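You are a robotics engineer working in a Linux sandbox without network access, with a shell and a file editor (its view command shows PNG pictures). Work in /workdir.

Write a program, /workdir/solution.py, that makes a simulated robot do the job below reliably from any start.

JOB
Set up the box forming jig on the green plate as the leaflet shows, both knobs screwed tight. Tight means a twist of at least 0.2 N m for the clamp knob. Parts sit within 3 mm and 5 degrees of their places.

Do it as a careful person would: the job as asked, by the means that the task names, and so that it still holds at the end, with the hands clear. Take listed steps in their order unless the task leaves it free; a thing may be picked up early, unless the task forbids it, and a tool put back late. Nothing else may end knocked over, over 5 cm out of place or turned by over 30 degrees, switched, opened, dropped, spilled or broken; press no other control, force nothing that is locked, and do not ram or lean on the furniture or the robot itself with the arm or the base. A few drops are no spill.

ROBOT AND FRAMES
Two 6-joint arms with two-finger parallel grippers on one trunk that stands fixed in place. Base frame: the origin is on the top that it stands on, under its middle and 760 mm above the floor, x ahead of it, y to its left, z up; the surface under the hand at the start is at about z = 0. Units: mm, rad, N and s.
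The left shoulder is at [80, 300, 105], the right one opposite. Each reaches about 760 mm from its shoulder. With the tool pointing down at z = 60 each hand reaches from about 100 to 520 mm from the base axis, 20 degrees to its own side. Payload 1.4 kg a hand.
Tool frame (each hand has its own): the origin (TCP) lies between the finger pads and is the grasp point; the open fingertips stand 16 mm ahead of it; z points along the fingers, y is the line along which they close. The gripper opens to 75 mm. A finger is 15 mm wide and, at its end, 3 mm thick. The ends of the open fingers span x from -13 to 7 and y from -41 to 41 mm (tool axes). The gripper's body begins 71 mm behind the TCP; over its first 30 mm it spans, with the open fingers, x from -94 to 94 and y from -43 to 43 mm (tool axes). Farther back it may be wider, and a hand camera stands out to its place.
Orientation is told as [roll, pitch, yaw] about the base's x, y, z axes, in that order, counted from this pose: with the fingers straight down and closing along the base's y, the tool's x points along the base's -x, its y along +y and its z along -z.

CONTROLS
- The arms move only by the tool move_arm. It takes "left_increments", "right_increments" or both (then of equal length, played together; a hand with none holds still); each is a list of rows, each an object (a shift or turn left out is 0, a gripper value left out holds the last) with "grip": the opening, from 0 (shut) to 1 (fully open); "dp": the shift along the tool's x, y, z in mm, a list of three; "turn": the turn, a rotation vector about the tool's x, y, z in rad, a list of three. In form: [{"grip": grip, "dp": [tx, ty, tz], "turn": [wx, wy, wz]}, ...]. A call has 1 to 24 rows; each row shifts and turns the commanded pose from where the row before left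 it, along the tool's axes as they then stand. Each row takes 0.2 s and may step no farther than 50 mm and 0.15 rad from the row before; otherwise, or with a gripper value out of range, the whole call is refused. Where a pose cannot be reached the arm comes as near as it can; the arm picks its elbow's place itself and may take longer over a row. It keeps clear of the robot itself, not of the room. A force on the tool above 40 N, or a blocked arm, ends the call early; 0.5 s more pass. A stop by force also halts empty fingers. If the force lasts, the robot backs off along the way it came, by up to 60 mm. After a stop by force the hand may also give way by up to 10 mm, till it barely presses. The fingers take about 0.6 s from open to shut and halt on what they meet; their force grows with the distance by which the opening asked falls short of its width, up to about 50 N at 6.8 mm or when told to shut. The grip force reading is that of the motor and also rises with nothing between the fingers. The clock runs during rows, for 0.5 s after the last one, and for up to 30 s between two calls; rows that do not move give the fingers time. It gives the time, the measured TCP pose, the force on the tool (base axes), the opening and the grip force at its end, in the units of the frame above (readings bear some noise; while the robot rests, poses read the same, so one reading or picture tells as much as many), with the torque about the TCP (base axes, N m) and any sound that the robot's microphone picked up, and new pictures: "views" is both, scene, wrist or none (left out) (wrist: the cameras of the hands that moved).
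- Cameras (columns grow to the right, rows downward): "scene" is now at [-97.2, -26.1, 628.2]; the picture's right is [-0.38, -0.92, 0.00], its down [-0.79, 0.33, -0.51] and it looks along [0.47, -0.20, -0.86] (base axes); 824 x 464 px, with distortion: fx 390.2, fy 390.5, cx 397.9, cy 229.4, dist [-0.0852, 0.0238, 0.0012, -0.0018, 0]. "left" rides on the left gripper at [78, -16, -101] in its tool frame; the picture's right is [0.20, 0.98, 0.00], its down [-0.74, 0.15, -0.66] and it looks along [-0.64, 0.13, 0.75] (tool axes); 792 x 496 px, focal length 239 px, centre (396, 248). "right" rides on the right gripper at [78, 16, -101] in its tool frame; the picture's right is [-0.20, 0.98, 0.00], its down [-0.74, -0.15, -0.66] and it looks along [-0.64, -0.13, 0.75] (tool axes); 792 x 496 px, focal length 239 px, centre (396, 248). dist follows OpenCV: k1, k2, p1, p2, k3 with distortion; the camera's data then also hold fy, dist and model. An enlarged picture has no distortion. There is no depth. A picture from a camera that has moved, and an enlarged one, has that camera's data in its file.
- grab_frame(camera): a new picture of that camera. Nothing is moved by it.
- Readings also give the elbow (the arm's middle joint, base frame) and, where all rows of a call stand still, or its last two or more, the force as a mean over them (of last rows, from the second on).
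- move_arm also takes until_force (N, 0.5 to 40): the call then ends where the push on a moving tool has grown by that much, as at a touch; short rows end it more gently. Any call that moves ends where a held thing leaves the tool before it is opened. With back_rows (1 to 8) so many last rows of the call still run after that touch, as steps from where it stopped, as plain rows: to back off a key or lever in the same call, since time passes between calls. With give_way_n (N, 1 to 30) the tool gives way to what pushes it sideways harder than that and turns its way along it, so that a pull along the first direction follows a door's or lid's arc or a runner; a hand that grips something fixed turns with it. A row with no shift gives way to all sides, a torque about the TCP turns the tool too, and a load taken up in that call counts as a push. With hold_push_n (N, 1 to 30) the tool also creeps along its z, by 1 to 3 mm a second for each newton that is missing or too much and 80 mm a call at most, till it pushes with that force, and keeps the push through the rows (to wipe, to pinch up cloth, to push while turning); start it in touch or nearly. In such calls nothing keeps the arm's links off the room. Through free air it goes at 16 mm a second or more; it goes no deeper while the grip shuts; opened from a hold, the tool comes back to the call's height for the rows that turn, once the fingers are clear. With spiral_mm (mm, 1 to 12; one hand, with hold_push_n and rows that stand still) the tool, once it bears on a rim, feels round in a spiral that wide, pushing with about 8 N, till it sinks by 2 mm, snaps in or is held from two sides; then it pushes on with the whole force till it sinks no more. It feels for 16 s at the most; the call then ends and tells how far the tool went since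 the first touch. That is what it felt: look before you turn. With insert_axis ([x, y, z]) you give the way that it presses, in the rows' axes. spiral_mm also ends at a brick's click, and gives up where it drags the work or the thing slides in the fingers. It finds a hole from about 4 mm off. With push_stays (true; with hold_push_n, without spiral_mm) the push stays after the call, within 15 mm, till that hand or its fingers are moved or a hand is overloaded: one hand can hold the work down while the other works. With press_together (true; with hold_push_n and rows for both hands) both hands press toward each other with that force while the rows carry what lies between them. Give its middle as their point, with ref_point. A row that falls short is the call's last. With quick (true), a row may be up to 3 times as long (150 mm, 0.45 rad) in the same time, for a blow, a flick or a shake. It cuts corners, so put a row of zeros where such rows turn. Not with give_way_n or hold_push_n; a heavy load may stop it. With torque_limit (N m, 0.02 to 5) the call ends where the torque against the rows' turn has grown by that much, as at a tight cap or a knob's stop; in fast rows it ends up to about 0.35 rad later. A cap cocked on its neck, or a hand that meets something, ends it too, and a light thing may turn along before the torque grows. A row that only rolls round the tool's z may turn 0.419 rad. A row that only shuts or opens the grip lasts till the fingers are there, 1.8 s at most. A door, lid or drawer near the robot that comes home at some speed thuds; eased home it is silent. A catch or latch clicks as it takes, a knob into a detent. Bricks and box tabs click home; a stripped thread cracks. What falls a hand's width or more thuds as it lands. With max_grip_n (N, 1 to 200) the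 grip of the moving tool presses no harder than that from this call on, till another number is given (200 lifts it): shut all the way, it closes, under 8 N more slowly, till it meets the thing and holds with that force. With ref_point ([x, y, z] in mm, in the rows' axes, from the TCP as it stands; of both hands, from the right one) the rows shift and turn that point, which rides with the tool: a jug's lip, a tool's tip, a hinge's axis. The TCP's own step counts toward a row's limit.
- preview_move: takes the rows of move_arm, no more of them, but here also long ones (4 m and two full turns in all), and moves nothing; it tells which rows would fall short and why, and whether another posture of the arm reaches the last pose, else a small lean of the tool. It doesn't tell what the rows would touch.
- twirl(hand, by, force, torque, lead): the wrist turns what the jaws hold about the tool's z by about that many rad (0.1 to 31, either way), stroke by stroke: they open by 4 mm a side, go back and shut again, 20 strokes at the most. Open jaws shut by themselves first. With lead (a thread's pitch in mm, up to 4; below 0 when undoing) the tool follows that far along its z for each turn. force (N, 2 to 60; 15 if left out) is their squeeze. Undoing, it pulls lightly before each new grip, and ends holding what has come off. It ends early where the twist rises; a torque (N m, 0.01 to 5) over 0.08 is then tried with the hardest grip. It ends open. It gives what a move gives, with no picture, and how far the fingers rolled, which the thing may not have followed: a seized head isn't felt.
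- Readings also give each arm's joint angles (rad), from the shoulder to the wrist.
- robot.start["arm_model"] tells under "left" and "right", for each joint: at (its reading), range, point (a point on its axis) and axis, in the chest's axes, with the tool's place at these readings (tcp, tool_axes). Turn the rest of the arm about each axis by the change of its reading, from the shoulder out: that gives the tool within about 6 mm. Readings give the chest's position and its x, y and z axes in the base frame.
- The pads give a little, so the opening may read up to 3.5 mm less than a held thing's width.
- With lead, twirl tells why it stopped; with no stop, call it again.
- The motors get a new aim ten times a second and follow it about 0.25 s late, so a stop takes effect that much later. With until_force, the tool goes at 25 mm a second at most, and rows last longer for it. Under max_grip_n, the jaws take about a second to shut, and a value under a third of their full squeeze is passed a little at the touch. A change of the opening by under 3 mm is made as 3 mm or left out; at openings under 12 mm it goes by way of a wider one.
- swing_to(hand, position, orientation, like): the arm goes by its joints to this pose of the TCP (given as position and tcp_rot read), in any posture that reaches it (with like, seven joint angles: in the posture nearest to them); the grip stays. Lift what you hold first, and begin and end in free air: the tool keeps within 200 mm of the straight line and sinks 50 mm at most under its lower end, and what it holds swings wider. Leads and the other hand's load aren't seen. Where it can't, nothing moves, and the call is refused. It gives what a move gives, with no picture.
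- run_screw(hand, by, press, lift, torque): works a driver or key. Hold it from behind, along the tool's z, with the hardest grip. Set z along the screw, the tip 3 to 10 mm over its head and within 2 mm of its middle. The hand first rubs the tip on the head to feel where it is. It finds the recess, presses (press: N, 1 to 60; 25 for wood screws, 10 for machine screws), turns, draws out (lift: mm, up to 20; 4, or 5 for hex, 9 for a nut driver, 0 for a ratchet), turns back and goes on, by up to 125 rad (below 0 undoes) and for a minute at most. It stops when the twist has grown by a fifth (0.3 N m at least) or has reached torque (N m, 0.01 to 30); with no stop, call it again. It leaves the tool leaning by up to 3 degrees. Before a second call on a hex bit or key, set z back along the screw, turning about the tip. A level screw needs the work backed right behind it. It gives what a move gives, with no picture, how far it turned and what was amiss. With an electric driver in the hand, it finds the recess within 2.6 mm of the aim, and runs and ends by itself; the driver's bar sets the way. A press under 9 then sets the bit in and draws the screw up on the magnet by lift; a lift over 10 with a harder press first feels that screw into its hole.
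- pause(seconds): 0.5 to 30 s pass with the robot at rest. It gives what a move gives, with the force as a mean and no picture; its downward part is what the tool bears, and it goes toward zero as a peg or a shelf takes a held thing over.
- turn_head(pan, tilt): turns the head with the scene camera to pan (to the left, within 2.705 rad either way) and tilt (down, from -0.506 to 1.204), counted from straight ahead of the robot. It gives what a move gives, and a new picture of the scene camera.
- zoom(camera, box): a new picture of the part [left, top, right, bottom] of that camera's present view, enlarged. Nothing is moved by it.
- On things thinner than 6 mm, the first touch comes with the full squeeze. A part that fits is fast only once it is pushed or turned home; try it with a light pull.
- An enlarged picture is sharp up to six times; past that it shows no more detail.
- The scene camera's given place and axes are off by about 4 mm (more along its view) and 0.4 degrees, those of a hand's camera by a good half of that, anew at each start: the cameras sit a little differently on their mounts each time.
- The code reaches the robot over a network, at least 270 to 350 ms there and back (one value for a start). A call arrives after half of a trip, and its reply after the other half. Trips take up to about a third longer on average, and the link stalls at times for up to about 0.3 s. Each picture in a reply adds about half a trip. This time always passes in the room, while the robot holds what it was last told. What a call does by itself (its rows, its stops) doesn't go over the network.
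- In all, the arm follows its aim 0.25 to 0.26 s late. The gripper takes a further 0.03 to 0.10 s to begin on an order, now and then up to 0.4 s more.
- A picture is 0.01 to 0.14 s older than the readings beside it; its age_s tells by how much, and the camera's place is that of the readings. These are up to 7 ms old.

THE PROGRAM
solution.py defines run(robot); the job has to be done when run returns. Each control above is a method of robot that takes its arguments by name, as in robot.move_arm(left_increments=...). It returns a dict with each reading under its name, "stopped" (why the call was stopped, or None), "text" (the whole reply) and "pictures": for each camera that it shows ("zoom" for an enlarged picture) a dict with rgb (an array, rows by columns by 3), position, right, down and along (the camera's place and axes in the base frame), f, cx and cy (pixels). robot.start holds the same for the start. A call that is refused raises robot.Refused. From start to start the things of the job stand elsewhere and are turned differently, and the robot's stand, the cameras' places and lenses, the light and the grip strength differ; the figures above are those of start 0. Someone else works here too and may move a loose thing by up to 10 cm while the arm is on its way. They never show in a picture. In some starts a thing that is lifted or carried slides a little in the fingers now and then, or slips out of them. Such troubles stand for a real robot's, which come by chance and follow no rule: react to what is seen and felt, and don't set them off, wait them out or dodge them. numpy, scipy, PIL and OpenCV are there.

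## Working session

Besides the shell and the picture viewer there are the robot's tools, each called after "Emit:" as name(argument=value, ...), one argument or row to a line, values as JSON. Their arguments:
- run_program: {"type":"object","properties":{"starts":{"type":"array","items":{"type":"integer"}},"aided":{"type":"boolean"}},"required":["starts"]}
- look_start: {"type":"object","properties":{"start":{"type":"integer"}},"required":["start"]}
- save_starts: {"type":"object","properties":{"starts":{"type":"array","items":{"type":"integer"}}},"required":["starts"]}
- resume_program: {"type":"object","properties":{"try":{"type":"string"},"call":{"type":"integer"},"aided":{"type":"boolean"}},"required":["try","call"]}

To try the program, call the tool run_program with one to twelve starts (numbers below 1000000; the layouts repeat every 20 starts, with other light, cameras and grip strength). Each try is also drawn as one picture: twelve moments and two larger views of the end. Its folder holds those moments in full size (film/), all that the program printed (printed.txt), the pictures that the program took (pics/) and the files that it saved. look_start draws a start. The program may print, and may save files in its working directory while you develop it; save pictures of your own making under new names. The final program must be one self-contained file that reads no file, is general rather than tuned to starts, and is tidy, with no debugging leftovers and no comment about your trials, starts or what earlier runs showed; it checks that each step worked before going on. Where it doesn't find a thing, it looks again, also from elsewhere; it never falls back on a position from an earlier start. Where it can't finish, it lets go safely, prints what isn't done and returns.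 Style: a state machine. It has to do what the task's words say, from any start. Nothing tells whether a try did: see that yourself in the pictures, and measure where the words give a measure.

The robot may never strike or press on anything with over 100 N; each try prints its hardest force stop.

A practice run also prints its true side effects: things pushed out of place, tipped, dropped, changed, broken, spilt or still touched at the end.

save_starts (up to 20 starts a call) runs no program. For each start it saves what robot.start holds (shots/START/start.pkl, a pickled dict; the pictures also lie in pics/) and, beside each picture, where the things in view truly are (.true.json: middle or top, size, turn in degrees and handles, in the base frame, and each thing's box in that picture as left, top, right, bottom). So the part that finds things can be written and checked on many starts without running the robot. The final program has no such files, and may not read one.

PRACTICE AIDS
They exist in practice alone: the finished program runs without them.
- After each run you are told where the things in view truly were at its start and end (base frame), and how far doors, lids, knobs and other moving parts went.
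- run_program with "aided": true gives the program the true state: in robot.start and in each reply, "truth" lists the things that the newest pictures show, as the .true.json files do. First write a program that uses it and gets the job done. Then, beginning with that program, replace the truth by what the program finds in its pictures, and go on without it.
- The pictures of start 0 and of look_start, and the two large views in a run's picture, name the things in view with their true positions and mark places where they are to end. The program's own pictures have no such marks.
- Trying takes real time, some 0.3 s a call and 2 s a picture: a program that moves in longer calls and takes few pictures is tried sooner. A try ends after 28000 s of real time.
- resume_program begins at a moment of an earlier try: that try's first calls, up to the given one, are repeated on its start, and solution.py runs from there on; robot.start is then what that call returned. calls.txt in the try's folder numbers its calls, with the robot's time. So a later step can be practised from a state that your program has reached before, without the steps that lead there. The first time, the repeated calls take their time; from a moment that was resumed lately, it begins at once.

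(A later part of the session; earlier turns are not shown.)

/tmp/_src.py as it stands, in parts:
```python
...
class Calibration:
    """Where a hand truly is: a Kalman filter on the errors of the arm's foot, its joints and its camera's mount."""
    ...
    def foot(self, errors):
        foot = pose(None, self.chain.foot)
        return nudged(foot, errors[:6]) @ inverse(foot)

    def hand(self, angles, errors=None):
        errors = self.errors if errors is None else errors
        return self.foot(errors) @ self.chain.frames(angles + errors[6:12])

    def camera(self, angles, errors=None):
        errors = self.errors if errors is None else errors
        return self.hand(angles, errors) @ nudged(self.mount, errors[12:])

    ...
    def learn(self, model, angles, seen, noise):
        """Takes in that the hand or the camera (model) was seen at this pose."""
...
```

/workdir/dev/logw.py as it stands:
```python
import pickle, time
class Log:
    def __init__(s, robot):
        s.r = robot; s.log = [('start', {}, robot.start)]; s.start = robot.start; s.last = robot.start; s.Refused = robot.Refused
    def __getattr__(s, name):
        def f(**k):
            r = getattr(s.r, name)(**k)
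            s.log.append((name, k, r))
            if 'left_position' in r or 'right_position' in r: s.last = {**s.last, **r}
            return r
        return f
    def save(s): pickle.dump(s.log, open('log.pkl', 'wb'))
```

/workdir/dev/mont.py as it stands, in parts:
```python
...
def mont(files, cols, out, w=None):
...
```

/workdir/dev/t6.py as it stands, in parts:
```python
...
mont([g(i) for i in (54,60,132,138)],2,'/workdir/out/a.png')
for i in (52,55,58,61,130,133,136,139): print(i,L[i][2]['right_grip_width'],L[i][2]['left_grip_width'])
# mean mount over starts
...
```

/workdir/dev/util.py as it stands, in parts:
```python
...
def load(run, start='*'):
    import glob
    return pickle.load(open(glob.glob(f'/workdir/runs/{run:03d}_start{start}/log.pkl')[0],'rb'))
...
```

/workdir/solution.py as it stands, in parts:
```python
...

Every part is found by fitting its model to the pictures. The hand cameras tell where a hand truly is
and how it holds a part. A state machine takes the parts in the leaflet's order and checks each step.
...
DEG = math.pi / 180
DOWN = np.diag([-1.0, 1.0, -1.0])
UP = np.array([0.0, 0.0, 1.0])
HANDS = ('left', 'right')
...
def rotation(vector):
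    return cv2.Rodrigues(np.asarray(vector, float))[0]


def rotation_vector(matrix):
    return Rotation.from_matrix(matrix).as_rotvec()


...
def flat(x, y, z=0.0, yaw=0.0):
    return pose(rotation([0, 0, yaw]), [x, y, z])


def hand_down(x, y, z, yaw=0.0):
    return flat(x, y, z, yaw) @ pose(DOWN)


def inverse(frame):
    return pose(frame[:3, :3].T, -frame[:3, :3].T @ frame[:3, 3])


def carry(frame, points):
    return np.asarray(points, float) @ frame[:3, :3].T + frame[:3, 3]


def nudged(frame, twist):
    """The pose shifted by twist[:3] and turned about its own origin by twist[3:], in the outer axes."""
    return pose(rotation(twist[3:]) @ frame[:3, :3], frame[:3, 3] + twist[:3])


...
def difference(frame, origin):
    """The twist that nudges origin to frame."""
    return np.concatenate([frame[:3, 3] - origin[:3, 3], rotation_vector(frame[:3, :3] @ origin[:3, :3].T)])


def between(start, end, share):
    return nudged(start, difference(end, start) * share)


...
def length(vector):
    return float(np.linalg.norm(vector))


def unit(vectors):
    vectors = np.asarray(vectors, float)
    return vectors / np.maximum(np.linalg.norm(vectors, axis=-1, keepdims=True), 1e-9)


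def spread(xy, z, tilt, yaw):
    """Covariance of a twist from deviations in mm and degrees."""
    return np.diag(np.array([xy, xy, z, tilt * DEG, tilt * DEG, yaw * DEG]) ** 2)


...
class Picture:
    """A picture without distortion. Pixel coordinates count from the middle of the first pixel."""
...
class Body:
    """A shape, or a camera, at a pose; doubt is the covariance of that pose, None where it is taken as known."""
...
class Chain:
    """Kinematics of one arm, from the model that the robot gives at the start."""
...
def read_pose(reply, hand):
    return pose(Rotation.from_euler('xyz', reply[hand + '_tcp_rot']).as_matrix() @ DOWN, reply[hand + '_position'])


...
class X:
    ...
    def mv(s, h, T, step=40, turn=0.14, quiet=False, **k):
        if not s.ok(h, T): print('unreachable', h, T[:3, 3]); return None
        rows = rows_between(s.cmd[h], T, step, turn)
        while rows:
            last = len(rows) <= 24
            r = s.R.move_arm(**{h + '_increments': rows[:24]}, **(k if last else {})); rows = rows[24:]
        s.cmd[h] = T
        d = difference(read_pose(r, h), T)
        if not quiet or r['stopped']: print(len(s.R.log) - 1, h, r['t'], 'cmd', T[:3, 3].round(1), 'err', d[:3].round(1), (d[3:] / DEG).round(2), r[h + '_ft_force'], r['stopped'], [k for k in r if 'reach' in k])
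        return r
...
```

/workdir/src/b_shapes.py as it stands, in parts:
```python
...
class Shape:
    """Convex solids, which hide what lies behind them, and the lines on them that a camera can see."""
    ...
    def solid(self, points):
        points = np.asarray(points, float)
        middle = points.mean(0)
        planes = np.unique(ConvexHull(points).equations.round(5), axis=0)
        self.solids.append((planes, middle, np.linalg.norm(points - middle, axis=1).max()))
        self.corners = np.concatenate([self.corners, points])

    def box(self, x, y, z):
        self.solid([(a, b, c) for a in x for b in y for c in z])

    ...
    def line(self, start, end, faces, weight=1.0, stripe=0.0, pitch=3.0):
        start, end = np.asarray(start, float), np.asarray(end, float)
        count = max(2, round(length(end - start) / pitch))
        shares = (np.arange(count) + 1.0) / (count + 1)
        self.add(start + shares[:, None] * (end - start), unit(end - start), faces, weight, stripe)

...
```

```bash
cd /workdir; cat >> src/b_shapes.py <<'EOF'


def finger_points(opening, side):
    z = np.array([16, 12, 8, 4, 0, -5, -11, -18, -26, -35, -45, -55, -66])
    back, thick = np.interp(-z, [-16, 43, 66], [-7, -49, -70]), np.interp(-z, [-16, 11, 55], [3, 9, 27])
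    return np.concatenate([np.column_stack([7 + share * (back - 7), side * (opening / 2 + outer * thick), z])
                           for share in np.linspace(0, 1, 5) for outer in (0, 1)])


def lattice(x, y, z):
    return np.stack(np.meshgrid(x, y, z), -1).reshape(-1, 3).astype(float)


def hand_points(opening):
    """Points all over the fingers, the gripper's body, its camera and the wrist, in the tool's frame."""
    wide = max(45, opening / 2 + 29)
    turns = np.arange(16) * math.pi / 8
    rings = [np.column_stack([radius * np.cos(turns) - 44, radius * np.sin(turns), 0 * turns + z])
             for radius, z in ((50, -100), (70, -145), (70, -200))]
    return np.concatenate([finger_points(opening, -1), finger_points(opening, 1), *rings,
                           lattice(np.linspace(-94, 10, 9), np.linspace(-wide, wide, 9), [-67]),
                           lattice(np.linspace(20, 102, 6), np.linspace(-32, 32, 5), [-90])])


def hand_shape(opening):
    """What the hand hides from its own camera."""
    shape = Shape()
    for side in (-1, 1):
        shape.solid(np.concatenate([finger_points(opening + wider, side) for wider in (-1.5, 4)]) + [0.5, 0, 1.5])
    shape.box((-94, 11), (-opening / 2 - 32, opening / 2 + 32), (-170, -66))
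    return shape
EOF
cat > src/e_motion.py <<'EOF'
class Setback(Exception):
    """A step did not go as planned."""


class Terrain:
    """A height map of the bench in steps of 1 mm, for keeping the hand and its load clear."""
    CORNER, SIZE, BOARD = np.array([-150, -850]), (950, 1700), 8.0

    def __init__(self, bodies, low=None):
        """Boards may lie anywhere but close to the part low, which shows by its foot how high the ground is."""
        self.heights, self.widened = np.full(self.SIZE, self.BOARD, np.float32), {}
        if low is not None:
            corners = carry(low.pose, low.shape.corners)
            (x0, y0), (x1, y1) = self.cells(corners.min(0) - 35), self.cells(corners.max(0) + 35)
            self.heights[x0:x1, y0:y1] = np.clip(corners[:, 2].min(), 0, self.BOARD)
        for body in bodies:
            for planes, middle, radius in body.shape.solids:
                normals = planes[:, :3] @ body.pose[:3, :3].T
                self.draw(normals, planes[:, 3] - normals @ body.pose[:3, 3], carry(body.pose, middle), radius)

    def cells(self, points):
        return np.clip(np.round(points[..., :2] - self.CORNER).astype(int), 0, np.array(self.SIZE) - 1)

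    def draw(self, normals, offsets, middle, radius):
        (x0, y0), (x1, y1) = self.cells(middle - radius), self.cells(middle + radius + 1)
        x, y = np.arange(x0, x1)[:, None] + self.CORNER[0], np.arange(y0, y1)[None] + self.CORNER[1]
        top, bottom = np.inf, -np.inf
        for (a, b, c), d in zip(normals, offsets):
            level = -(a * x + b * y + d) / (c if abs(c) > 1e-4 else 1e-4)
            top, bottom = (top, np.maximum(bottom, level)) if c < -1e-4 else (np.minimum(top, level), bottom)
        patch = self.heights[x0:x1, y0:y1]
        patch[:] = np.where(top > bottom, np.maximum(patch, top), patch)

    def gap(self, frames, points, margin):
        """For each pose: how high the points lie above whatever stands within the margin of them."""
        if margin not in self.widened:
            disc = cv2.getStructuringElement(cv2.MORPH_ELLIPSE, (2 * margin + 1,) * 2)
            self.widened[margin] = cv2.dilate(self.heights, disc)
        world = points @ np.swapaxes(frames[..., :3, :3], -1, -2) + frames[..., None, :3, 3]
        cells = self.cells(world)
        return (world[..., 2] - self.widened[margin][cells[..., 0], cells[..., 1]]).min(-1)


class Arm:
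    """Moves one hand. Poses are true ones; every move counts from the last reading."""
    SLACK, OPEN = 0.04, 75.0

    def __init__(self, robot, name):
        self.robot, self.name, self.chain = robot, name, Chain(robot.start, name)
        self.note(robot.start)
        read = read_pose(robot.start, name)
        self.model = Calibration(self.chain, inverse(read) @ Picture(robot.start['pictures'][name]).told)
        self.model.learn(self.model.hand, self.angles, read, spread(8, 8, 4, 4))
        self.outward = math.copysign(1, self.chain.foot[1])
        self.parked = False

    def note(self, reply):
        self.angles = self.chain.angles(read_pose(reply, self.name))
        self.width = reply[self.name + '_grip_width']
        return reply

    @property
    def pose(self):
        return self.model.hand(self.angles)

    def reaches(self, frames):
        return self.chain.slack(self.model.angles(frames)) > self.SLACK

    def play(self, rows, **options):
        self.parked = False
        for i in range(0, len(rows), 24):
            reply = self.note(self.robot.move_arm(**{self.name + '_increments': rows[i:i + 24]}, **options))
            if reply['stopped']:
                break
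        return reply

    def rows(self, legs, step):
        """Rows along legs of closely spaced motor angles; each leg begins and ends gently."""
        rows, here = [], self.chain.frames(self.angles)
        for leg in legs:
            frames = self.chain.frames(leg)
            twists = np.array([difference(b, a) for a, b in zip(frames, frames[1:])])
            effort = np.maximum(np.linalg.norm(twists[:, :3], axis=1) / step, np.linalg.norm(twists[:, 3:], axis=1) / 0.13)
            effort = np.concatenate([[0], np.cumsum(effort + 1e-9)])
            paces = np.ones(math.ceil(effort[-1] + 1) if effort[-1] > 0.5 else 1)
            paces[[0, -1]] = 0.5
            marks = np.cumsum(paces) / paces.sum() * effort[-1]
            for frame in self.chain.frames(np.column_stack([np.interp(marks, effort, joint) for joint in leg.T])):
                move = inverse(here) @ frame
                rows.append({'dp': move[:3, 3].tolist(), 'turn': rotation_vector(move[:3, :3]).tolist()})
                here = frame
        return rows

    def shift(self, target, step=20.0, **options):
        """Moves in a straight line."""
        here = self.pose
        leg = self.model.angles(np.array([between(here, target, share) for share in np.linspace(0, 1, 12)]))
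        if self.chain.slack(leg[-1]) < -0.01 or np.isnan(leg).any():
            raise Setback('the way is out of reach')
        return self.play(self.rows([leg], step), **options)

    def settle(self, target, tolerance=0.8):
        """Corrects for the joints' friction and sag until the readings agree with the target."""
        for _ in range(6):
            gap = difference(target, self.pose)
            if length(gap[:2]) < tolerance and abs(gap[2]) < 1.5 * tolerance and length(gap[3:]) < tolerance * DEG:
                return
            self.shift(target)

    def upward(self, frame, height):
        """Motor angles on the way up from a pose; the hand leans outward where it cannot point down."""
        lean = np.cross(frame[:3, 3] - self.chain.foot, UP)
        leans = np.array([nudged(frame, np.append([0, 0, 0], unit(lean) * angle)) for angle in np.arange(0, 0.9, 0.03)])
        frames = np.repeat(leans[None], 12, 0)
        frames[:, :, 2, 3] = np.linspace(frame[2, 3], max(height, frame[2, 3]), 12)[:, None]
        angles = self.model.angles(frames)
        slack = np.minimum(self.chain.slack(angles), self.SLACK)
        return angles[np.arange(12), slack.argmax(1)]

    def travel(self, target, terrain, load=np.zeros((0, 3))):
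        """Goes up, across and down to the target, as low as is clear for the hand and the points of its load."""
        here, points = self.pose, np.concatenate([hand_points(self.width), load])
        for height in np.arange(max(here[2, 3], target[2, 3]), 300, 12):
            up, down = self.upward(here, height), self.upward(target, height)[::-1]
            across = np.linspace(up[-1], down[0], 80)
            if terrain.gap(self.model.hand(across), points, 12).min() > 12:
                break
        else:
            raise Setback('there is no clear way')
        legs = [leg for leg in (up, across, down) if np.abs(leg[-1] - leg[0]).max() > 0.003]
        if np.isnan([up, down]).any():
            raise Setback('the way is out of reach')
        if legs and self.play(self.rows(legs, 40.0))['stopped']:
            raise Setback('the %s hand was stopped on its way' % self.name)

    def grip(self, opening):
        return self.play([{'grip': float(np.clip(opening / self.OPEN, 0, 1))}])

    def park(self, terrain):
        """Swings out to its own side, clear of the other arm and of the scene camera's view."""
        if not self.parked:
            swung = flat(*self.chain.foot, self.outward * 80 * DEG)
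            self.travel(swung @ pose(rotation([0, -25 * DEG, 0]) @ DOWN, [390, 0, 190]), terrain)
            self.parked = True
EOF
cat > dev/exp3.py <<'EOF'
def run(robot):
    R = Log(robot)
    try: go(R)
    finally: R.save()
def zoom_at(R, cam, p, X, f):
    d = np.array(X) - p['position']
    u = p['cx'] + p['f'] * (d @ p['right']) / (d @ p['along']); v = p['cy'] + p['f'] * (d @ p['down']) / (d @ p['along'])
    H, W = p['rgb'].shape[:2]; zf = f / p['f']
    w, h = W / zf / 2, H / zf / 2
    u = np.clip(u, w, W - w); v = np.clip(v, h, H - h)
    return R.zoom(camera=cam, box=[float(u - w), float(v - h), float(u + w), float(v + h)])
def go(R):
    arms = {h: Arm(R, h) for h in HANDS}
    s = Shape(); s.box((150, 430), (-520, -280), (0, 110)); s.box((0, 430), (-900, 900), (0, 60)); 
    s.solid([(418, -400, 0), (418, 300, 0), (585, -400, 250), (585, 300, 250), (600, 0, 0)])
    ter = Terrain([Body(s, np.eye(4))])
    for a in arms.values():
        try: a.park(ter)
        except Setback as e: print(e)
    p = R.turn_head(pan=-0.3, tilt=1.0)['pictures']['scene']
    for y in (130, -150, -430): zoom_at(R, 'scene', p, [280, y, 10], 950)
    tr = R.last['truth'] if 'truth' in R.last else R.start['truth']
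    pl = [t for t in R.start['truth'] if t['name'] == 'jig plate'][0]['centre']
    for h, a in arms.items():
        d = np.array(pl[:2]) - a.chain.foot[:2]; b = math.atan2(d[1], d[0]); r = min(length(d), 390)
        for yaw in (0, 0.9 * a.outward, -0.9 * a.outward):
            c = a.chain.foot[:2] + r * unit(d)
            a.travel(hand_down(c[0], c[1], 95, b + yaw), ter); R.grab_frame(camera=h)
        a.park(ter)
    print(R.last['t'], [(n, r['stopped']) for n, k, r in R.log if r.get('stopped')], [k for n, _, r in R.log for k in r if 'reach' in k])
EOF
cat src/[a-e]_*.py dev/logw.py dev/exp3.py > solution.py; python -c "import solution"
```

```text
(no output)
```

Emit:
run_program(
  starts=[23,28],
  aided=true,
)

```text
start 23: the program ran to its end; ended at 59 s after 24 calls; force stops 0; side effects: none; picture: runs/005_start23/film.png
truly, at the start (base frame, mm): jig plate middle [261.0, -58.0, 19.0], turned -176.0 degrees; corner block middle [201.0, 228.0, 23.0], turned -88.0 degrees; corner block middle [189.0, 151.0, 23.0], turned 126.0 degrees; corner block middle [286.0, 221.0, 23.0], turned 0.0 degrees; corner block middle [286.0, 149.0, 23.0], turned -90.0 degrees; side fence middle [344.0, 185.0, 20.0], turned -90.0 degrees; side fence middle [397.0, 185.0, 20.0], turned -90.0 degrees; former block middle [333.0, -353.0, 34.0], turned -79.0 degrees; creasing stick middle [212.0, -350.0, 59.0], turned -87.0 degrees; clamp knob middle [236.0, -229.0, 19.0], turned -143.0 degrees; clamp knob middle [384.0, -225.0, 19.0], turned -163.0 degrees; front wall middle [392.0, 358.0, 20.0], turned to 13.0 degrees (shut 90.0, open 0.0); far front hook tab middle [405.0, 350.0, 12.0], turned to -0.0 degrees (shut 90.0, open 0.0); far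 front hook tab middle [476.0, 292.0, 26.0], turned to 20.0 degrees (shut 90.0, open 0.0); near lid corner tab middle [393.0, 349.0, 3.0], turned to 0.0 degrees (shut 90.0, open 0.0); near lid corner tab middle [384.0, 345.0, 2.0], turned to 0.0 degrees (shut 90.0, open 0.0)
truly, at the end (base frame, mm): jig plate middle [261.0, -58.0, 19.0], turned -176.0 degrees; corner block middle [201.0, 228.0, 23.0], turned -88.0 degrees; corner block middle [189.0, 151.0, 23.0], turned 126.0 degrees; corner block middle [286.0, 221.0, 23.0], turned 0.0 degrees; corner block middle [286.0, 149.0, 23.0], turned -90.0 degrees; side fence middle [344.0, 185.0, 20.0], turned -90.0 degrees; side fence middle [397.0, 185.0, 20.0], turned -90.0 degrees; former block middle [333.0, -353.0, 34.0], turned -79.0 degrees; creasing stick middle [212.0, -350.0, 59.0], turned -87.0 degrees; clamp knob middle [236.0, -229.0, 19.0], turned -143.0 degrees; clamp knob middle [384.0, -225.0, 19.0], turned -163.0 degrees; yellow t-shirt middle [78.0, 694.0, 32.0], its own corners (two of the hem, then the upper outer ends) [[-1.0, 689.0, 1.0], [71.0, 699.0, 1.0], [127.0, 596.0, 1.0], [23.0, 771.0, 1.0]], the middle of its top edge [161.0, 672.0, 5.0], 20% lying open; far lid corner tab middle [251.0, 525.0, 1.0], turned to 0.0 degrees (shut 90.0, open 0.0); far lid corner tab middle [280.0, 541.0, 5.0], turned to 0.0 degrees (shut 90.0, open 0.0); far lid corner tab middle [269.0, 531.0, 4.0], turned to 0.0 degrees (shut 90.0, open 0.0); near front hook tab middle [266.0, 516.0, 13.0], turned to -0.0 degrees (shut 90.0, open 0.0)
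truly, parts that move: front wall turns from 90 (shut) to 0 (open) degrees: 13 at the start, 13 to 13 on the way, 13 at the end; far front hook tab turns from 90 (shut) to 0 (open) degrees: -0 at the start, -0 to -0 on the way, -0 at the end; far front hook tab turns from 90 (shut) to 0 (open) degrees: 20 at the start, 20 to 20 on the way, 20 at the end; near lid corner tab turns from 90 (shut) to 0 (open) degrees: 0 at the start, 0 to 0 on the way, 0 at the end; near lid corner tab turns from 90 (shut) to 0 (open) degrees: 0 at the start, 0 to 0 on the way, 0 at the end; far lid side flap turns from 90 (shut) to 0 (open) degrees: 88.7 at the start, -0 to 88.7 on the way, -0 at the end; near lid side flap turns from 90 (shut) to 0 (open) degrees: 88.7 at the start, 88.7 to 88.7 on the way, 88.7 at the end; far lid corner tab turns from 90 (shut) to 0 (open) degrees: 0 at the start, 0 to 0 on the way, 0 at the end
58.6 [] []

start 28: the program ran to its end; ended at 57 s after 23 calls; force stops 0; side effects: none; picture: runs/005_start28/film.png
truly, at the start (base frame, mm): jig plate middle [290.0, -205.0, 19.0], turned -90.0 degrees; corner block middle [182.0, 74.0, 21.0], turned -100.0 degrees; corner block middle [220.0, -1.0, 23.0], turned -90.0 degrees; corner block middle [286.0, 71.0, 23.0], turned 0.0 degrees; corner block middle [286.0, -1.0, 23.0], turned -90.0 degrees; side fence middle [344.0, 35.0, 20.0], turned -90.0 degrees; side fence middle [397.0, 35.0, 20.0], turned -90.0 degrees; former block middle [396.0, -452.0, 33.0], turned -147.0 degrees; creasing stick middle [213.0, -497.0, 59.0], turned -90.0 degrees; clamp knob middle [213.0, -391.0, 19.0], turned -90.0 degrees; clamp knob middle [213.0, -443.0, 19.0], turned -90.0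 degrees; near end wall middle [358.0, 338.0, 29.0], turned to 32.0 degrees (shut 90.0, open 0.0); box blank middle [427.0, 319.0, 15.0], turned -134.0 degrees; box blank middle [394.0, 332.0, 14.0], turned -140.0 degrees; front wall middle [372.0, 262.0, 14.0], turned to -0.0 degrees (shut 90.0, open 0.0); box blank middle [442.0, 268.0, 16.0], turned -130.0 degrees
truly, at the end (base frame, mm): jig plate middle [290.0, -205.0, 19.0], turned -90.0 degrees; corner block middle [182.0, 74.0, 21.0], turned -100.0 degrees; corner block middle [220.0, -1.0, 23.0], turned -90.0 degrees; corner block middle [286.0, 71.0, 23.0], turned 0.0 degrees; corner block middle [286.0, -1.0, 23.0], turned -90.0 degrees; side fence middle [344.0, 35.0, 20.0], turned -90.0 degrees; side fence middle [397.0, 35.0, 20.0], turned -90.0 degrees; former block middle [396.0, -452.0, 33.0], turned -147.0 degrees; creasing stick middle [213.0, -497.0, 59.0], turned -90.0 degrees; clamp knob middle [213.0, -391.0, 19.0], turned -90.0 degrees; clamp knob middle [213.0, -443.0, 19.0], turned -90.0 degrees; yellow t-shirt middle [78.0, 544.0, 32.0], its own corners (two of the hem, then the upper outer ends) [[-1.0, 539.0, 1.0], [71.0, 549.0, 1.0], [127.0, 446.0, 1.0], [23.0, 621.0, 1.0]], the middle of its top edge [161.0, 522.0, 5.0], 20% lying open; mobile phone middle [361.0, -578.0, 5.0], turned -93.0 degrees; jig former board middle [310.0, -445.0, 14.0], turned -90.0 degrees; far lid side flap middle [357.0, 455.0, 10.0], turned to -0.0 degrees (shut 90.0, open 0.0); near end wall middle [321.0, 419.0, 14.0], turned to -0.0 degrees (shut 90.0, open 0.0)
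truly, parts that move: near end wall turns from 90 (shut) to 0 (open) degrees: 32 at the start, -0 to 32 on the way, -0 at the end; front wall turns from 90 (shut) to 0 (open) degrees: -0 at the start, -0 to -0 on the way, -0 at the end; far lid side flap turns from 90 (shut) to 0 (open) degrees: -0 at the start, -0 to 88.7 on the way, -0 at the end; near lid corner tab turns from 90 (shut) to 0 (open) degrees: 0 at the start, 0 to 0 on the way, 0 at the end; near lid corner tab turns from 90 (shut) to 0 (open) degrees: 0 at the start, 0 to 0 on the way, 0 at the end; near lid corner tab turns from 90 (shut) to 0 (open) degrees: 0 at the start, 0 to 0 on the way, 0 at the end; far back hook tab turns from 90 (shut) to 0 (open) degrees: 0 at the start, 0 to 0 on the way, 0 at the end; near back hook tab turns from 90 (shut) to 0 (open) degrees: -0 at the start, -0 to -0 on the way, -0 at the end
56.5 [] []
```

```bash
cd /workdir/dev; python - <<'EOF'
from geo import *
L=load(5,28)
ims=[r['pictures'].get('zoom',r['pictures'].get('scene'))['rgb'][...,::-1] for n,k,r in L if n in('turn_head','zoom')]
mont(ims,2,'/workdir/out/a.png')
print([(n,len(list(k.values())[0]) if n=='move_arm' else '',r.get('t')) for n,k,r in L])
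print([k for k in L[4][2]], L[-1][2]['text'][:900])
EOF
```

```text
[('start', '', 0.0), ('move_arm', 18, 4.5), ('move_arm', 16, 8.5), ('turn_head', '', 10.0), ('zoom', '', None), ('zoom', '', None), ('zoom', '', None), ('move_arm', 24, 17.4), ('move_arm', 6, 19.4), ('grab_frame', '', None), ('move_arm', 9, 22.6), ('grab_frame', '', None), ('move_arm', 16, 27.4), ('grab_frame', '', None), ('move_arm', 24, 33.5), ('move_arm', 8, 35.9), ('move_arm', 21, 41.0), ('grab_frame', '', None), ('move_arm', 10, 44.4), ('grab_frame', '', None), ('move_arm', 17, 49.2), ('grab_frame', '', None), ('move_arm', 24, 55.3), ('move_arm', 2, 56.5)]
['stopped', 'text', '2.59 times; it has an f, cx and cy of its own', 'truth', 'pictures'] t: 56.5
left_position: [130.7, 684.8, 186.5]
left_tcp_rot: [0.0, -0.426, 1.388]
left_ft_force: [0.2, 0.8, 0.8]
left_wrist_torque: [-0.03, -0.01, 0.01]
left_grip_width: 75.1
left_grasp_force: 0.0
left_joint angles: [-1.389, 0.26, 0.0, 1.299, 1.157, 1.569, -0.002]
left_elbow: [75.9, 386.1, 360.1]
right_position: [127.7, -680.3, 186.8]
right_tcp_rot: [0.0, -0.437, -1.391]
right_ft_force: [0.3, 0.0, 1.3]
right_wrist_torque: [0.04, 0.03, -0.02]
right_grip_width: 75.1
right_grasp_force: 0.0
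right_joint angles: [-1.395, 0.23, 0.0, 1.337, 1.14, 1.571, -0.003]
right_elbow: [74.1, -378.8, 362.1]
right joints allow a turn about the tool's z of: [2.094, -2.094]
chest position: [-0.1, -0.1, 104.9]
chest axes: [[1.0, 0.0, 0.0], [0.0, 1.0, 0.0], [0.0, 0.0, 1.0]]
head pan, tilt: [-0.302, 0.998]
```

View /workdir/out/a.png

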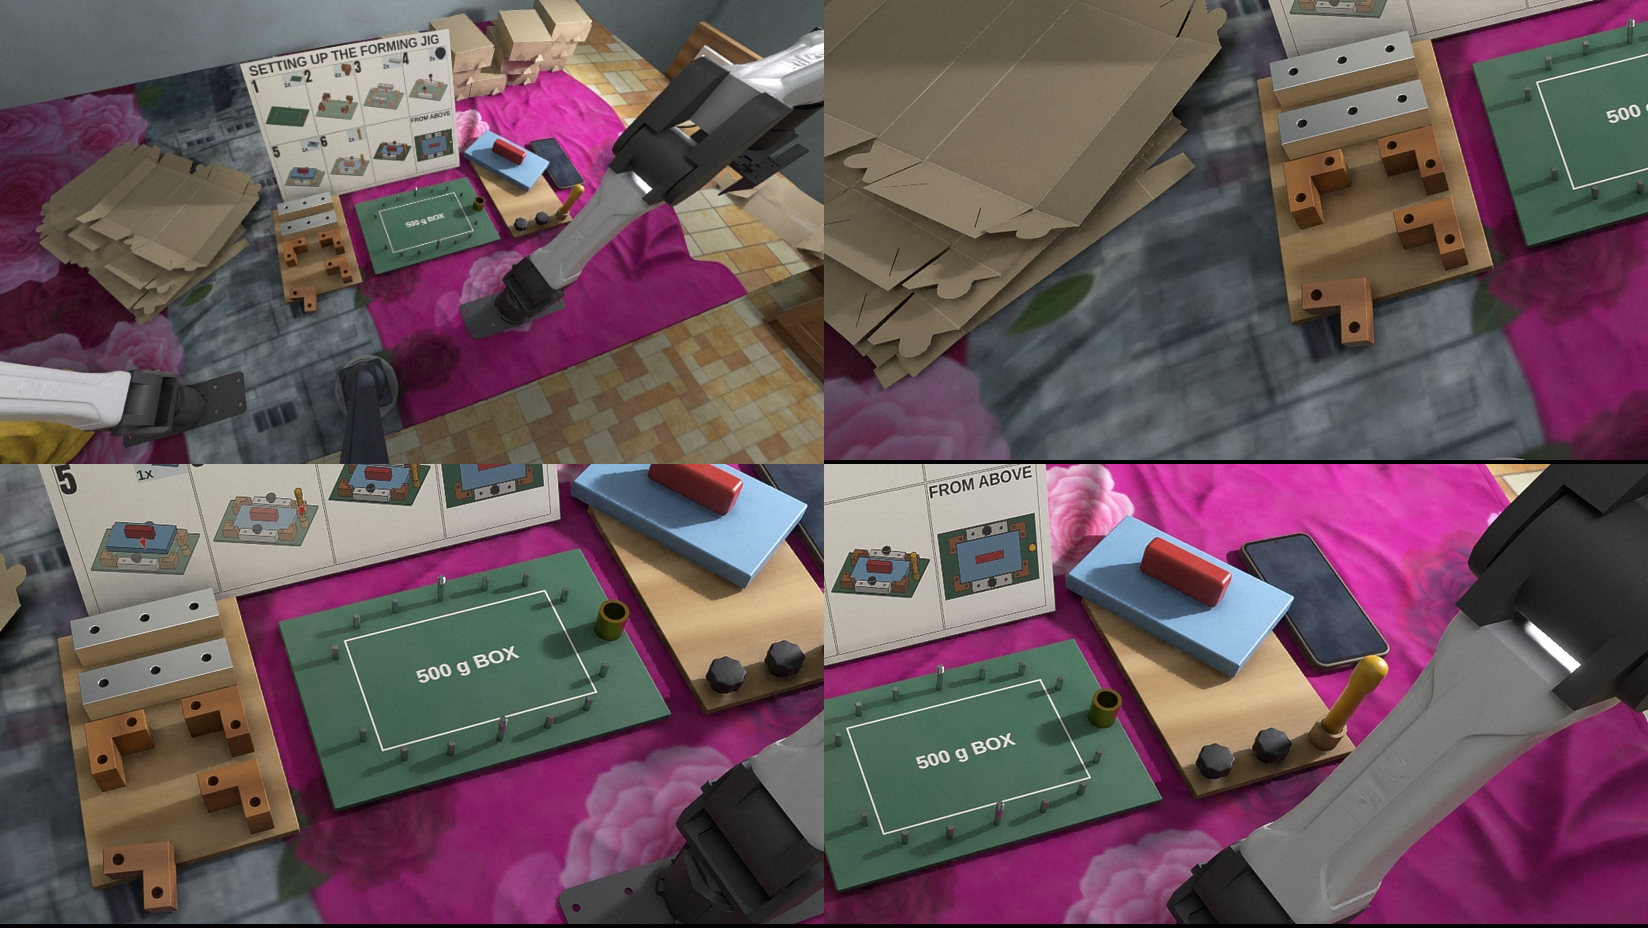

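```bash
cd /workdir; sed -i 's/self.outward \* 80 \* DEG/self.outward * 88 * DEG/' src/e_motion.py; cat src/[a-e]_*.py dev/logw.py dev/exp3.py > solution.py
```

```text
(no output)
```

Emit:
run_program(
  starts=[37,24,30,33,20],
  aided=true,
)

```text
start 37: the program ran to its end; ended at 61 s after 24 calls; force stops 0; side effects: none; picture: runs/006_start37/film.png
truly, at the start (base frame, mm): jig plate middle [290.0, -55.0, 19.0], turned -90.0 degrees; corner block middle [220.0, 221.0, 23.0], turned -90.0 degrees; corner block middle [220.0, 149.0, 23.0], turned -90.0 degrees; corner block middle [286.0, 221.0, 23.0], turned 0.0 degrees; corner block middle [286.0, 149.0, 23.0], turned -90.0 degrees; side fence middle [344.0, 185.0, 20.0], turned -90.0 degrees; side fence middle [397.0, 185.0, 20.0], turned -90.0 degrees; former block middle [362.0, -338.0, 34.0], turned 108.0 degrees; creasing stick middle [213.0, -347.0, 59.0], turned -90.0 degrees; clamp knob middle [177.0, -228.0, 14.0], turned 87.0 degrees; clamp knob middle [253.0, -311.0, 19.0], turned 94.0 degrees; front wall middle [392.0, 358.0, 20.0], turned to 13.0 degrees (shut 90.0, open 0.0); far front hook tab middle [405.0, 350.0, 12.0], turned to -0.0 degrees (shut 90.0, open 0.0); far front hook tab middle [476.0, 292.0, 26.0], turned to 20.0 degrees (shut 90.0, open 0.0); near lid corner tab middle [393.0, 349.0, 3.0], turned to 0.0 degrees (shut 90.0, open 0.0); near lid corner tab middle [384.0, 345.0, 2.0], turned to 0.0 degrees (shut 90.0, open 0.0)
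truly, at the end (base frame, mm): jig plate middle [290.0, -55.0, 19.0], turned -90.0 degrees; corner block middle [220.0, 221.0, 23.0], turned -90.0 degrees; corner block middle [220.0, 149.0, 23.0], turned -90.0 degrees; corner block middle [286.0, 221.0, 23.0], turned 0.0 degrees; corner block middle [286.0, 149.0, 23.0], turned -90.0 degrees; side fence middle [344.0, 185.0, 20.0], turned -90.0 degrees; side fence middle [397.0, 185.0, 20.0], turned -90.0 degrees; former block middle [362.0, -338.0, 34.0], turned 108.0 degrees; creasing stick middle [213.0, -347.0, 59.0], turned -90.0 degrees; clamp knob middle [177.0, -228.0, 14.0], turned 87.0 degrees; clamp knob middle [253.0, -311.0, 19.0], turned 94.0 degrees; charging plug middle [158.0, -437.0, 4.0], turned -154.0 degrees; far lid corner tab middle [251.0, 525.0, 1.0], turned to 0.0 degrees (shut 90.0, open 0.0); far lid corner tab middle [269.0, 531.0, 4.0], turned to 0.0 degrees (shut 90.0, open 0.0); near front hook tab middle [266.0, 516.0, 13.0], turned to -0.0 degrees (shut 90.0, open 0.0); far lid corner tab middle [280.0, 541.0, 5.0], turned to 0.0 degrees (shut 90.0, open 0.0)
truly, parts that move: front wall turns from 90 (shut) to 0 (open) degrees: 13 at the start, 13 to 13 on the way, 13 at the end; far front hook tab turns from 90 (shut) to 0 (open) degrees: -0 at the start, -0 to -0 on the way, -0 at the end; far front hook tab turns from 90 (shut) to 0 (open) degrees: 20 at the start, 20 to 20 on the way, 20 at the end; near lid corner tab turns from 90 (shut) to 0 (open) degrees: 0 at the start, 0 to 0 on the way, 0 at the end; near lid corner tab turns from 90 (shut) to 0 (open) degrees: 0 at the start, 0 to 0 on the way, 0 at the end; far lid side flap turns from 90 (shut) to 0 (open) degrees: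 88.7 at the start, -0 to 88.7 on the way, 88.7 at the end; near lid side flap turns from 90 (shut) to 0 (open) degrees: 88.7 at the start, 88.7 to 88.7 on the way, 88.7 at the end; far lid corner tab turns from 90 (shut) to 0 (open) degrees: 0 at the start, 0 to 0 on the way, 0 at the end
61.0 [] []

start 24: the program ran to its end; ended at 59 s after 24 calls; force stops 0; side effects: none; picture: runs/006_start24/film.png
truly, at the start (base frame, mm): jig plate middle [246.0, -69.0, 19.0], turned 9.0 degrees; corner block middle [208.0, 248.0, 23.0], turned -126.0 degrees; corner block middle [180.0, 137.0, 21.0], turned -107.0 degrees; corner block middle [286.0, 240.0, 23.0], turned -151.0 degrees; corner block middle [263.0, 134.0, 23.0], turned -5.0 degrees; side fence middle [344.0, 185.0, 20.0], turned -90.0 degrees; side fence middle [397.0, 185.0, 20.0], turned -90.0 degrees; former block middle [394.0, -303.0, 33.0], turned -19.0 degrees; creasing stick middle [213.0, -347.0, 59.0], turned -90.0 degrees; clamp knob middle [213.0, -241.0, 19.0], turned -90.0 degrees; clamp knob middle [239.0, -287.0, 19.0], turned 167.0 degrees; front wall middle [392.0, 358.0, 20.0], turned to 13.0 degrees (shut 90.0, open 0.0); far front hook tab middle [476.0, 292.0, 26.0], turned to 20.0 degrees (shut 90.0, open 0.0); near lid corner tab middle [393.0, 349.0, 3.0], turned to 0.0 degrees (shut 90.0, open 0.0); near lid corner tab middle [384.0, 345.0, 2.0], turned to 0.0 degrees (shut 90.0, open 0.0); near lid corner tab middle [350.0, 342.0, 1.0], turned to 0.0 degrees (shut 90.0, open 0.0)
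truly, at the end (base frame, mm): jig plate middle [246.0, -69.0, 19.0], turned 9.0 degrees; corner block middle [208.0, 248.0, 23.0], turned -126.0 degrees; corner block middle [180.0, 137.0, 21.0], turned -107.0 degrees; corner block middle [286.0, 240.0, 23.0], turned -151.0 degrees; corner block middle [263.0, 134.0, 23.0], turned -5.0 degrees; side fence middle [344.0, 185.0, 20.0], turned -90.0 degrees; side fence middle [397.0, 185.0, 20.0], turned -90.0 degrees; former block middle [394.0, -303.0, 33.0], turned -19.0 degrees; creasing stick middle [213.0, -347.0, 59.0], turned -90.0 degrees; clamp knob middle [213.0, -241.0, 19.0], turned -90.0 degrees; clamp knob middle [239.0, -287.0, 19.0], turned 167.0 degrees; yellow t-shirt middle [78.0, 694.0, 32.0], its own corners (two of the hem, then the upper outer ends) [[-1.0, 689.0, 1.0], [71.0, 699.0, 1.0], [127.0, 596.0, 1.0], [23.0, 771.0, 1.0]], the middle of its top edge [161.0, 672.0, 5.0], 20% lying open; far lid corner tab middle [251.0, 525.0, 1.0], turned to 0.0 degrees (shut 90.0, open 0.0); far lid corner tab middle [269.0, 531.0, 4.0], turned to 0.0 degrees (shut 90.0, open 0.0); near front hook tab middle [266.0, 516.0, 13.0], turned to -0.0 degrees (shut 90.0, open 0.0); far lid corner tab middle [280.0, 541.0, 5.0], turned to 0.0 degrees (shut 90.0, open 0.0)
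truly, parts that move: front wall turns from 90 (shut) to 0 (open) degrees: 13 at the start, 13 to 13 on the way, 13 at the end; far front hook tab turns from 90 (shut) to 0 (open) degrees: 20 at the start, 20 to 20 on the way, 20 at the end; near lid corner tab turns from 90 (shut) to 0 (open) degrees: 0 at the start, 0 to 0 on the way, 0 at the end; near lid corner tab turns from 90 (shut) to 0 (open) degrees: 0 at the start, 0 to 0 on the way, 0 at the end; near lid corner tab turns from 90 (shut) to 0 (open) degrees: 0 at the start, 0 to 0 on the way, 0 at the end; far lid side flap turns from 90 (shut) to 0 (open) degrees: 88.7 at the start, -0 to 88.7 on the way, -0 at the end; near lid side flap turns from 90 (shut) to 0 (open) degrees: 88.7 at the start, 88.7 to 88.7 on the way, 88.7 at the end; far lid corner tab turns from 90 (shut) to 0 (open) degrees: 0 at the start, 0 to 0 on the way, 0 at the end
59.1 [] []

start 30: the program ran to its end; ended at 60 s after 24 calls; force stops 0; side effects: none; picture: runs/006_start30/film.png
truly, at the start (base frame, mm): jig plate middle [245.0, -131.0, 19.0], turned 12.0 degrees; corner block middle [223.0, 105.0, 23.0], turned -4.0 degrees; corner block middle [187.0, 28.0, 22.0], turned 90.0 degrees; corner block middle [286.0, 121.0, 23.0], turned 0.0 degrees; corner block middle [286.0, 49.0, 23.0], turned -90.0 degrees; side fence middle [344.0, 85.0, 20.0], turned -90.0 degrees; side fence middle [397.0, 85.0, 20.0], turned -90.0 degrees; former block middle [422.0, -379.0, 33.0], turned -8.0 degrees; creasing stick middle [213.0, -447.0, 59.0], turned -90.0 degrees; clamp knob middle [213.0, -341.0, 19.0], turned -90.0 degrees; front wall middle [392.0, 258.0, 20.0], turned to 13.0 degrees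 (shut 90.0, open 0.0); front wall middle [372.0, 312.0, 14.0], turned to -0.0 degrees (shut 90.0, open 0.0); box blank middle [442.0, 318.0, 16.0], turned -130.0 degrees; near lid corner tab middle [387.0, 260.0, 4.0], turned to 0.0 degrees (shut 90.0, open 0.0); near front hook tab middle [314.0, 328.0, 30.0], turned to 36.0 degrees (shut 90.0, open 0.0); near lid corner tab middle [393.0, 249.0, 3.0], turned to 0.0 degrees (shut 90.0, open 0.0)
truly, at the end (base frame, mm): jig plate middle [245.0, -131.0, 19.0], turned 12.0 degrees; corner block middle [223.0, 105.0, 23.0], turned -4.0 degrees; corner block middle [187.0, 28.0, 22.0], turned 90.0 degrees; corner block middle [286.0, 121.0, 23.0], turned 0.0 degrees; corner block middle [286.0, 49.0, 23.0], turned -90.0 degrees; side fence middle [344.0, 85.0, 20.0], turned -90.0 degrees; side fence middle [397.0, 85.0, 20.0], turned -90.0 degrees; former block middle [422.0, -379.0, 33.0], turned -8.0 degrees; creasing stick middle [213.0, -447.0, 59.0], turned -90.0 degrees; clamp knob middle [213.0, -341.0, 19.0], turned -90.0 degrees; clamp knob middle [213.0, -393.0, 19.0], turned -90.0 degrees; yellow t-shirt middle [78.0, 594.0, 32.0], its own corners (two of the hem, then the upper outer ends) [[-1.0, 589.0, 1.0], [71.0, 599.0, 1.0], [127.0, 496.0, 1.0], [23.0, 671.0, 1.0]], the middle of its top edge [161.0, 572.0, 5.0], 20% lying open; mobile phone middle [361.0, -528.0, 5.0], turned -93.0 degrees; far lid corner tab middle [251.0, 425.0, 1.0], turned to 0.0 degrees (shut 90.0, open 0.0); far lid corner tab middle [280.0, 441.0, 5.0], turned to 0.0 degrees (shut 90.0, open 0.0); far lid corner tab middle [269.0, 431.0, 4.0], turned to 0.0 degrees (shut 90.0, open 0.0)
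truly, parts that move: front wall turns from 90 (shut) to 0 (open) degrees: 13 at the start, 13 to 13 on the way, 13 at the end; front wall turns from 90 (shut) to 0 (open) degrees: -0 at the start, -0 to -0 on the way, -0 at the end; near lid corner tab turns from 90 (shut) to 0 (open) degrees: 0 at the start, 0 to 0 on the way, 0 at the end; near front hook tab turns from 90 (shut) to 0 (open) degrees: 36 at the start, -0 to 36 on the way, -0 at the end; near lid corner tab turns from 90 (shut) to 0 (open) degrees: 0 at the start, 0 to 0 on the way, 0 at the end; box lid turns from 0 (shut) to 150 (open) degrees: 2.5 at the start, 2.5 to 2.5 on the way, 2.5 at the end; near end wall turns from 90 (shut) to 0 (open) degrees: -0 at the start, -0 to -0 on the way, -0 at the end; far lid corner tab turns from 90 (shut) to 0 (open) degrees: -0 at the start, -0 to -0 on the way, 0 at the end
59.3 [] []

start 33: the program ran to its end; ended at 62 s after 24 calls; force stops 0; side effects: none; picture: runs/006_start33/film.png
truly, at the start (base frame, mm): jig plate middle [237.0, -143.0, 19.0], turned 1.0 degrees; corner block middle [191.0, 150.0, 24.0], turned 169.0 degrees; corner block middle [185.0, 54.0, 22.0], turned 61.0 degrees; corner block middle [286.0, 121.0, 23.0], turned 0.0 degrees; corner block middle [286.0, 49.0, 23.0], turned -90.0 degrees; side fence middle [344.0, 85.0, 20.0], turned -90.0 degrees; side fence middle [397.0, 85.0, 20.0], turned -90.0 degrees; former block middle [361.0, -414.0, 34.0], turned 59.0 degrees; creasing stick middle [213.0, -447.0, 59.0], turned -90.0 degrees; clamp knob middle [213.0, -341.0, 19.0], turned -90.0 degrees; front wall middle [392.0, 258.0, 20.0], turned to 13.0 degrees (shut 90.0, open 0.0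); front wall middle [372.0, 312.0, 14.0], turned to -0.0 degrees (shut 90.0, open 0.0); box blank middle [442.0, 318.0, 16.0], turned -130.0 degrees; far front hook tab middle [405.0, 250.0, 12.0], turned to -0.0 degrees (shut 90.0, open 0.0); near lid corner tab middle [387.0, 260.0, 4.0], turned to 0.0 degrees (shut 90.0, open 0.0); near lid corner tab middle [393.0, 249.0, 3.0], turned to 0.0 degrees (shut 90.0, open 0.0)
truly, at the end (base frame, mm): jig plate middle [237.0, -143.0, 19.0], turned 1.0 degrees; corner block middle [191.0, 150.0, 24.0], turned 169.0 degrees; corner block middle [185.0, 54.0, 22.0], turned 61.0 degrees; corner block middle [286.0, 121.0, 23.0], turned 0.0 degrees; corner block middle [286.0, 49.0, 23.0], turned -90.0 degrees; side fence middle [344.0, 85.0, 20.0], turned -90.0 degrees; side fence middle [397.0, 85.0, 20.0], turned -90.0 degrees; former block middle [361.0, -414.0, 34.0], turned 59.0 degrees; creasing stick middle [213.0, -447.0, 59.0], turned -90.0 degrees; clamp knob middle [213.0, -341.0, 19.0], turned -90.0 degrees; clamp knob middle [213.0, -393.0, 19.0], turned -90.0 degrees; yellow t-shirt middle [78.0, 594.0, 32.0], its own corners (two of the hem, then the upper outer ends) [[-1.0, 589.0, 1.0], [71.0, 599.0, 1.0], [127.0, 496.0, 1.0], [23.0, 671.0, 1.0]], the middle of its top edge [161.0, 572.0, 5.0], 20% lying open; mobile phone middle [361.0, -528.0, 5.0], turned -93.0 degrees; far lid corner tab middle [251.0, 425.0, 1.0], turned to 0.0 degrees (shut 90.0, open 0.0); far lid corner tab middle [280.0, 441.0, 5.0], turned to 0.0 degrees (shut 90.0, open 0.0); far lid corner tab middle [269.0, 431.0, 4.0], turned to 0.0 degrees (shut 90.0, open 0.0)
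truly, parts that move: front wall turns from 90 (shut) to 0 (open) degrees: 13 at the start, 13 to 13 on the way, 13 at the end; front wall turns from 90 (shut) to 0 (open) degrees: -0 at the start, -0 to -0 on the way, -0 at the end; far front hook tab turns from 90 (shut) to 0 (open) degrees: -0 at the start, -0 to 20 on the way, 20 at the end; near lid corner tab turns from 90 (shut) to 0 (open) degrees: 0 at the start, 0 to 0 on the way, 0 at the end; near lid corner tab turns from 90 (shut) to 0 (open) degrees: 0 at the start, 0 to 0 on the way, 0 at the end; far lid side flap turns from 90 (shut) to 0 (open) degrees: 88.7 at the start, 88.7 to 88.7 on the way, 88.7 at the end; box lid turns from 0 (shut) to 150 (open) degrees: 2.5 at the start, 2.5 to 2.5 on the way, 2.5 at the end; far lid corner tab turns from 90 (shut) to 0 (open) degrees: 0 at the start, 0 to 0 on the way, 0 at the end
61.5 [] []

start 20: the program ran to its end; ended at 60 s after 24 calls; force stops 0; side effects: none; picture: runs/006_start20/film.png
truly, at the start (base frame, mm): jig plate middle [242.0, -34.0, 19.0], turned 162.0 degrees; corner block middle [220.0, 221.0, 23.0], turned -90.0 degrees; corner block middle [220.0, 149.0, 23.0], turned -90.0 degrees; corner block middle [286.0, 221.0, 23.0], turned 0.0 degrees; corner block middle [286.0, 149.0, 23.0], turned -90.0 degrees; side fence middle [344.0, 185.0, 20.0], turned -90.0 degrees; side fence middle [397.0, 185.0, 20.0], turned -90.0 degrees; former block middle [379.0, -310.0, 34.0], turned 83.0 degrees; creasing stick middle [213.0, -347.0, 59.0], turned -90.0 degrees; clamp knob middle [213.0, -241.0, 19.0], turned -90.0 degrees; clamp knob middle [261.0, -307.0, 19.0], turned 19.0 degrees; front wall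 middle [392.0, 358.0, 20.0], turned to 13.0 degrees (shut 90.0, open 0.0); far front hook tab middle [405.0, 350.0, 12.0], turned to -0.0 degrees (shut 90.0, open 0.0); far front hook tab middle [476.0, 292.0, 26.0], turned to 20.0 degrees (shut 90.0, open 0.0); near lid corner tab middle [393.0, 349.0, 3.0], turned to 0.0 degrees (shut 90.0, open 0.0); near lid corner tab middle [384.0, 345.0, 2.0], turned to 0.0 degrees (shut 90.0, open 0.0)
truly, at the end (base frame, mm): jig plate middle [242.0, -34.0, 19.0], turned 162.0 degrees; corner block middle [220.0, 221.0, 23.0], turned -90.0 degrees; corner block middle [220.0, 149.0, 23.0], turned -90.0 degrees; corner block middle [286.0, 221.0, 23.0], turned 0.0 degrees; corner block middle [286.0, 149.0, 23.0], turned -90.0 degrees; side fence middle [344.0, 185.0, 20.0], turned -90.0 degrees; side fence middle [397.0, 185.0, 20.0], turned -90.0 degrees; former block middle [379.0, -310.0, 34.0], turned 83.0 degrees; creasing stick middle [213.0, -347.0, 59.0], turned -90.0 degrees; clamp knob middle [213.0, -241.0, 19.0], turned -90.0 degrees; clamp knob middle [261.0, -307.0, 19.0], turned 19.0 degrees; yellow t-shirt middle [78.0, 694.0, 32.0], its own corners (two of the hem, then the upper outer ends) [[-1.0, 689.0, 1.0], [71.0, 699.0, 1.0], [127.0, 596.0, 1.0], [23.0, 771.0, 1.0]], the middle of its top edge [161.0, 672.0, 5.0], 20% lying open; far lid corner tab middle [251.0, 525.0, 1.0], turned to 0.0 degrees (shut 90.0, open 0.0); far lid corner tab middle [269.0, 531.0, 4.0], turned to 0.0 degrees (shut 90.0, open 0.0); far lid corner tab middle [280.0, 541.0, 5.0], turned to 0.0 degrees (shut 90.0, open 0.0); near front hook tab middle [266.0, 516.0, 13.0], turned to -0.0 degrees (shut 90.0, open 0.0)
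truly, parts that move: front wall turns from 90 (shut) to 0 (open) degrees: 13 at the start, 13 to 13 on the way, 13 at the end; far front hook tab turns from 90 (shut) to 0 (open) degrees: -0 at the start, -0 to -0 on the way, -0 at the end; far front hook tab turns from 90 (shut) to 0 (open) degrees: 20 at the start, 20 to 20 on the way, 20 at the end; near lid corner tab turns from 90 (shut) to 0 (open) degrees: 0 at the start, 0 to 0 on the way, 0 at the end; near lid corner tab turns from 90 (shut) to 0 (open) degrees: 0 at the start, 0 to 0 on the way, 0 at the end; far lid side flap turns from 90 (shut) to 0 (open) degrees: 88.7 at the start, -0 to 88.7 on the way, -0 at the end; near lid side flap turns from 90 (shut) to 0 (open) degrees: 88.7 at the start, 88.7 to 88.7 on the way, 88.7 at the end; far lid corner tab turns from 90 (shut) to 0 (open) degrees: 0 at the start, 0 to 0 on the way, 0 at the end
59.8 [] []
```

```bash
cd /workdir/dev; python - <<'EOF'
from geo import *
ims=[]
for run,st,k in((6,37,(0,2)),(6,24,(0,2)),(6,33,(0,2))):
    L=load(run,st); z=[r['pictures']['zoom']['rgb'][...,::-1] for n,_,r in L if n=='zoom']
    ims+=[z[i] for i in k]
mont(ims,2,'/workdir/out/a.png')
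L=load(6,37); print([t for t in L[0][2]['truth'] if 'knob' in t['name']]); print({t['name']:(t['centre'],t.get('size'),t.get('yaw')) for n,k,r in L+load(5,28) for t in r.get('truth',[]) if 'moves' not in t and 'blank' not in t['name']})
EOF
```

```text
[{'name': 'clamp knob', 'centre': [177.0, -228.0, 14.0], 'size': [28.0, 28.0, 21.0], 'yaw': 87.0, 'tilt': 90, 'foot_top_z': [-6.0, 33.0]}, {'name': 'clamp knob', 'centre': [253.0, -311.0, 19.0], 'size': [28.0, 28.0, 21.0], 'yaw': 94.0, 'tilt': 0, 'foot_top_z': [8.0, 29.0]}]
{'jig plate': ([290.0, -205.0, 19.0], [274.0, 180.0, 38.0], -90.0), 'corner block': ([286.0, -1.0, 23.0], [44.0, 44.0, 30.0], -90.0), 'side fence': ([397.0, 35.0, 20.0], [116.0, 30.0, 24.0], -90.0), 'former block': ([396.0, -452.0, 33.0], [178.0, 108.0, 50.0], -147.0), 'creasing stick': ([213.0, -497.0, 59.0], [21.0, 21.0, 102.0], -90.0), 'clamp knob': ([213.0, -443.0, 19.0], [28.0, 28.0, 21.0], -90.0), 'jig former board': ([310.0, -445.0, 14.0], [150.0, 230.0, 28.0], -90.0), 'yellow t-shirt': ([78.0, 544.0, 32.0], None, None), 'mobile phone': ([361.0, -578.0, 5.0], [76.0, 9.0, 164.0], -93.0), 'charging plug': ([158.0, -587.0, 4.0], [12.0, 7.0, 30.0], -154.0), 'jig leaflet': ([515.0, -130.0, 133.0], [420.0, 193.0, 265.0], -90.0), 'jig block board': ([305.0, 35.0, 4.0], [150.0, 225.0, 8.0], -90.0)}
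```

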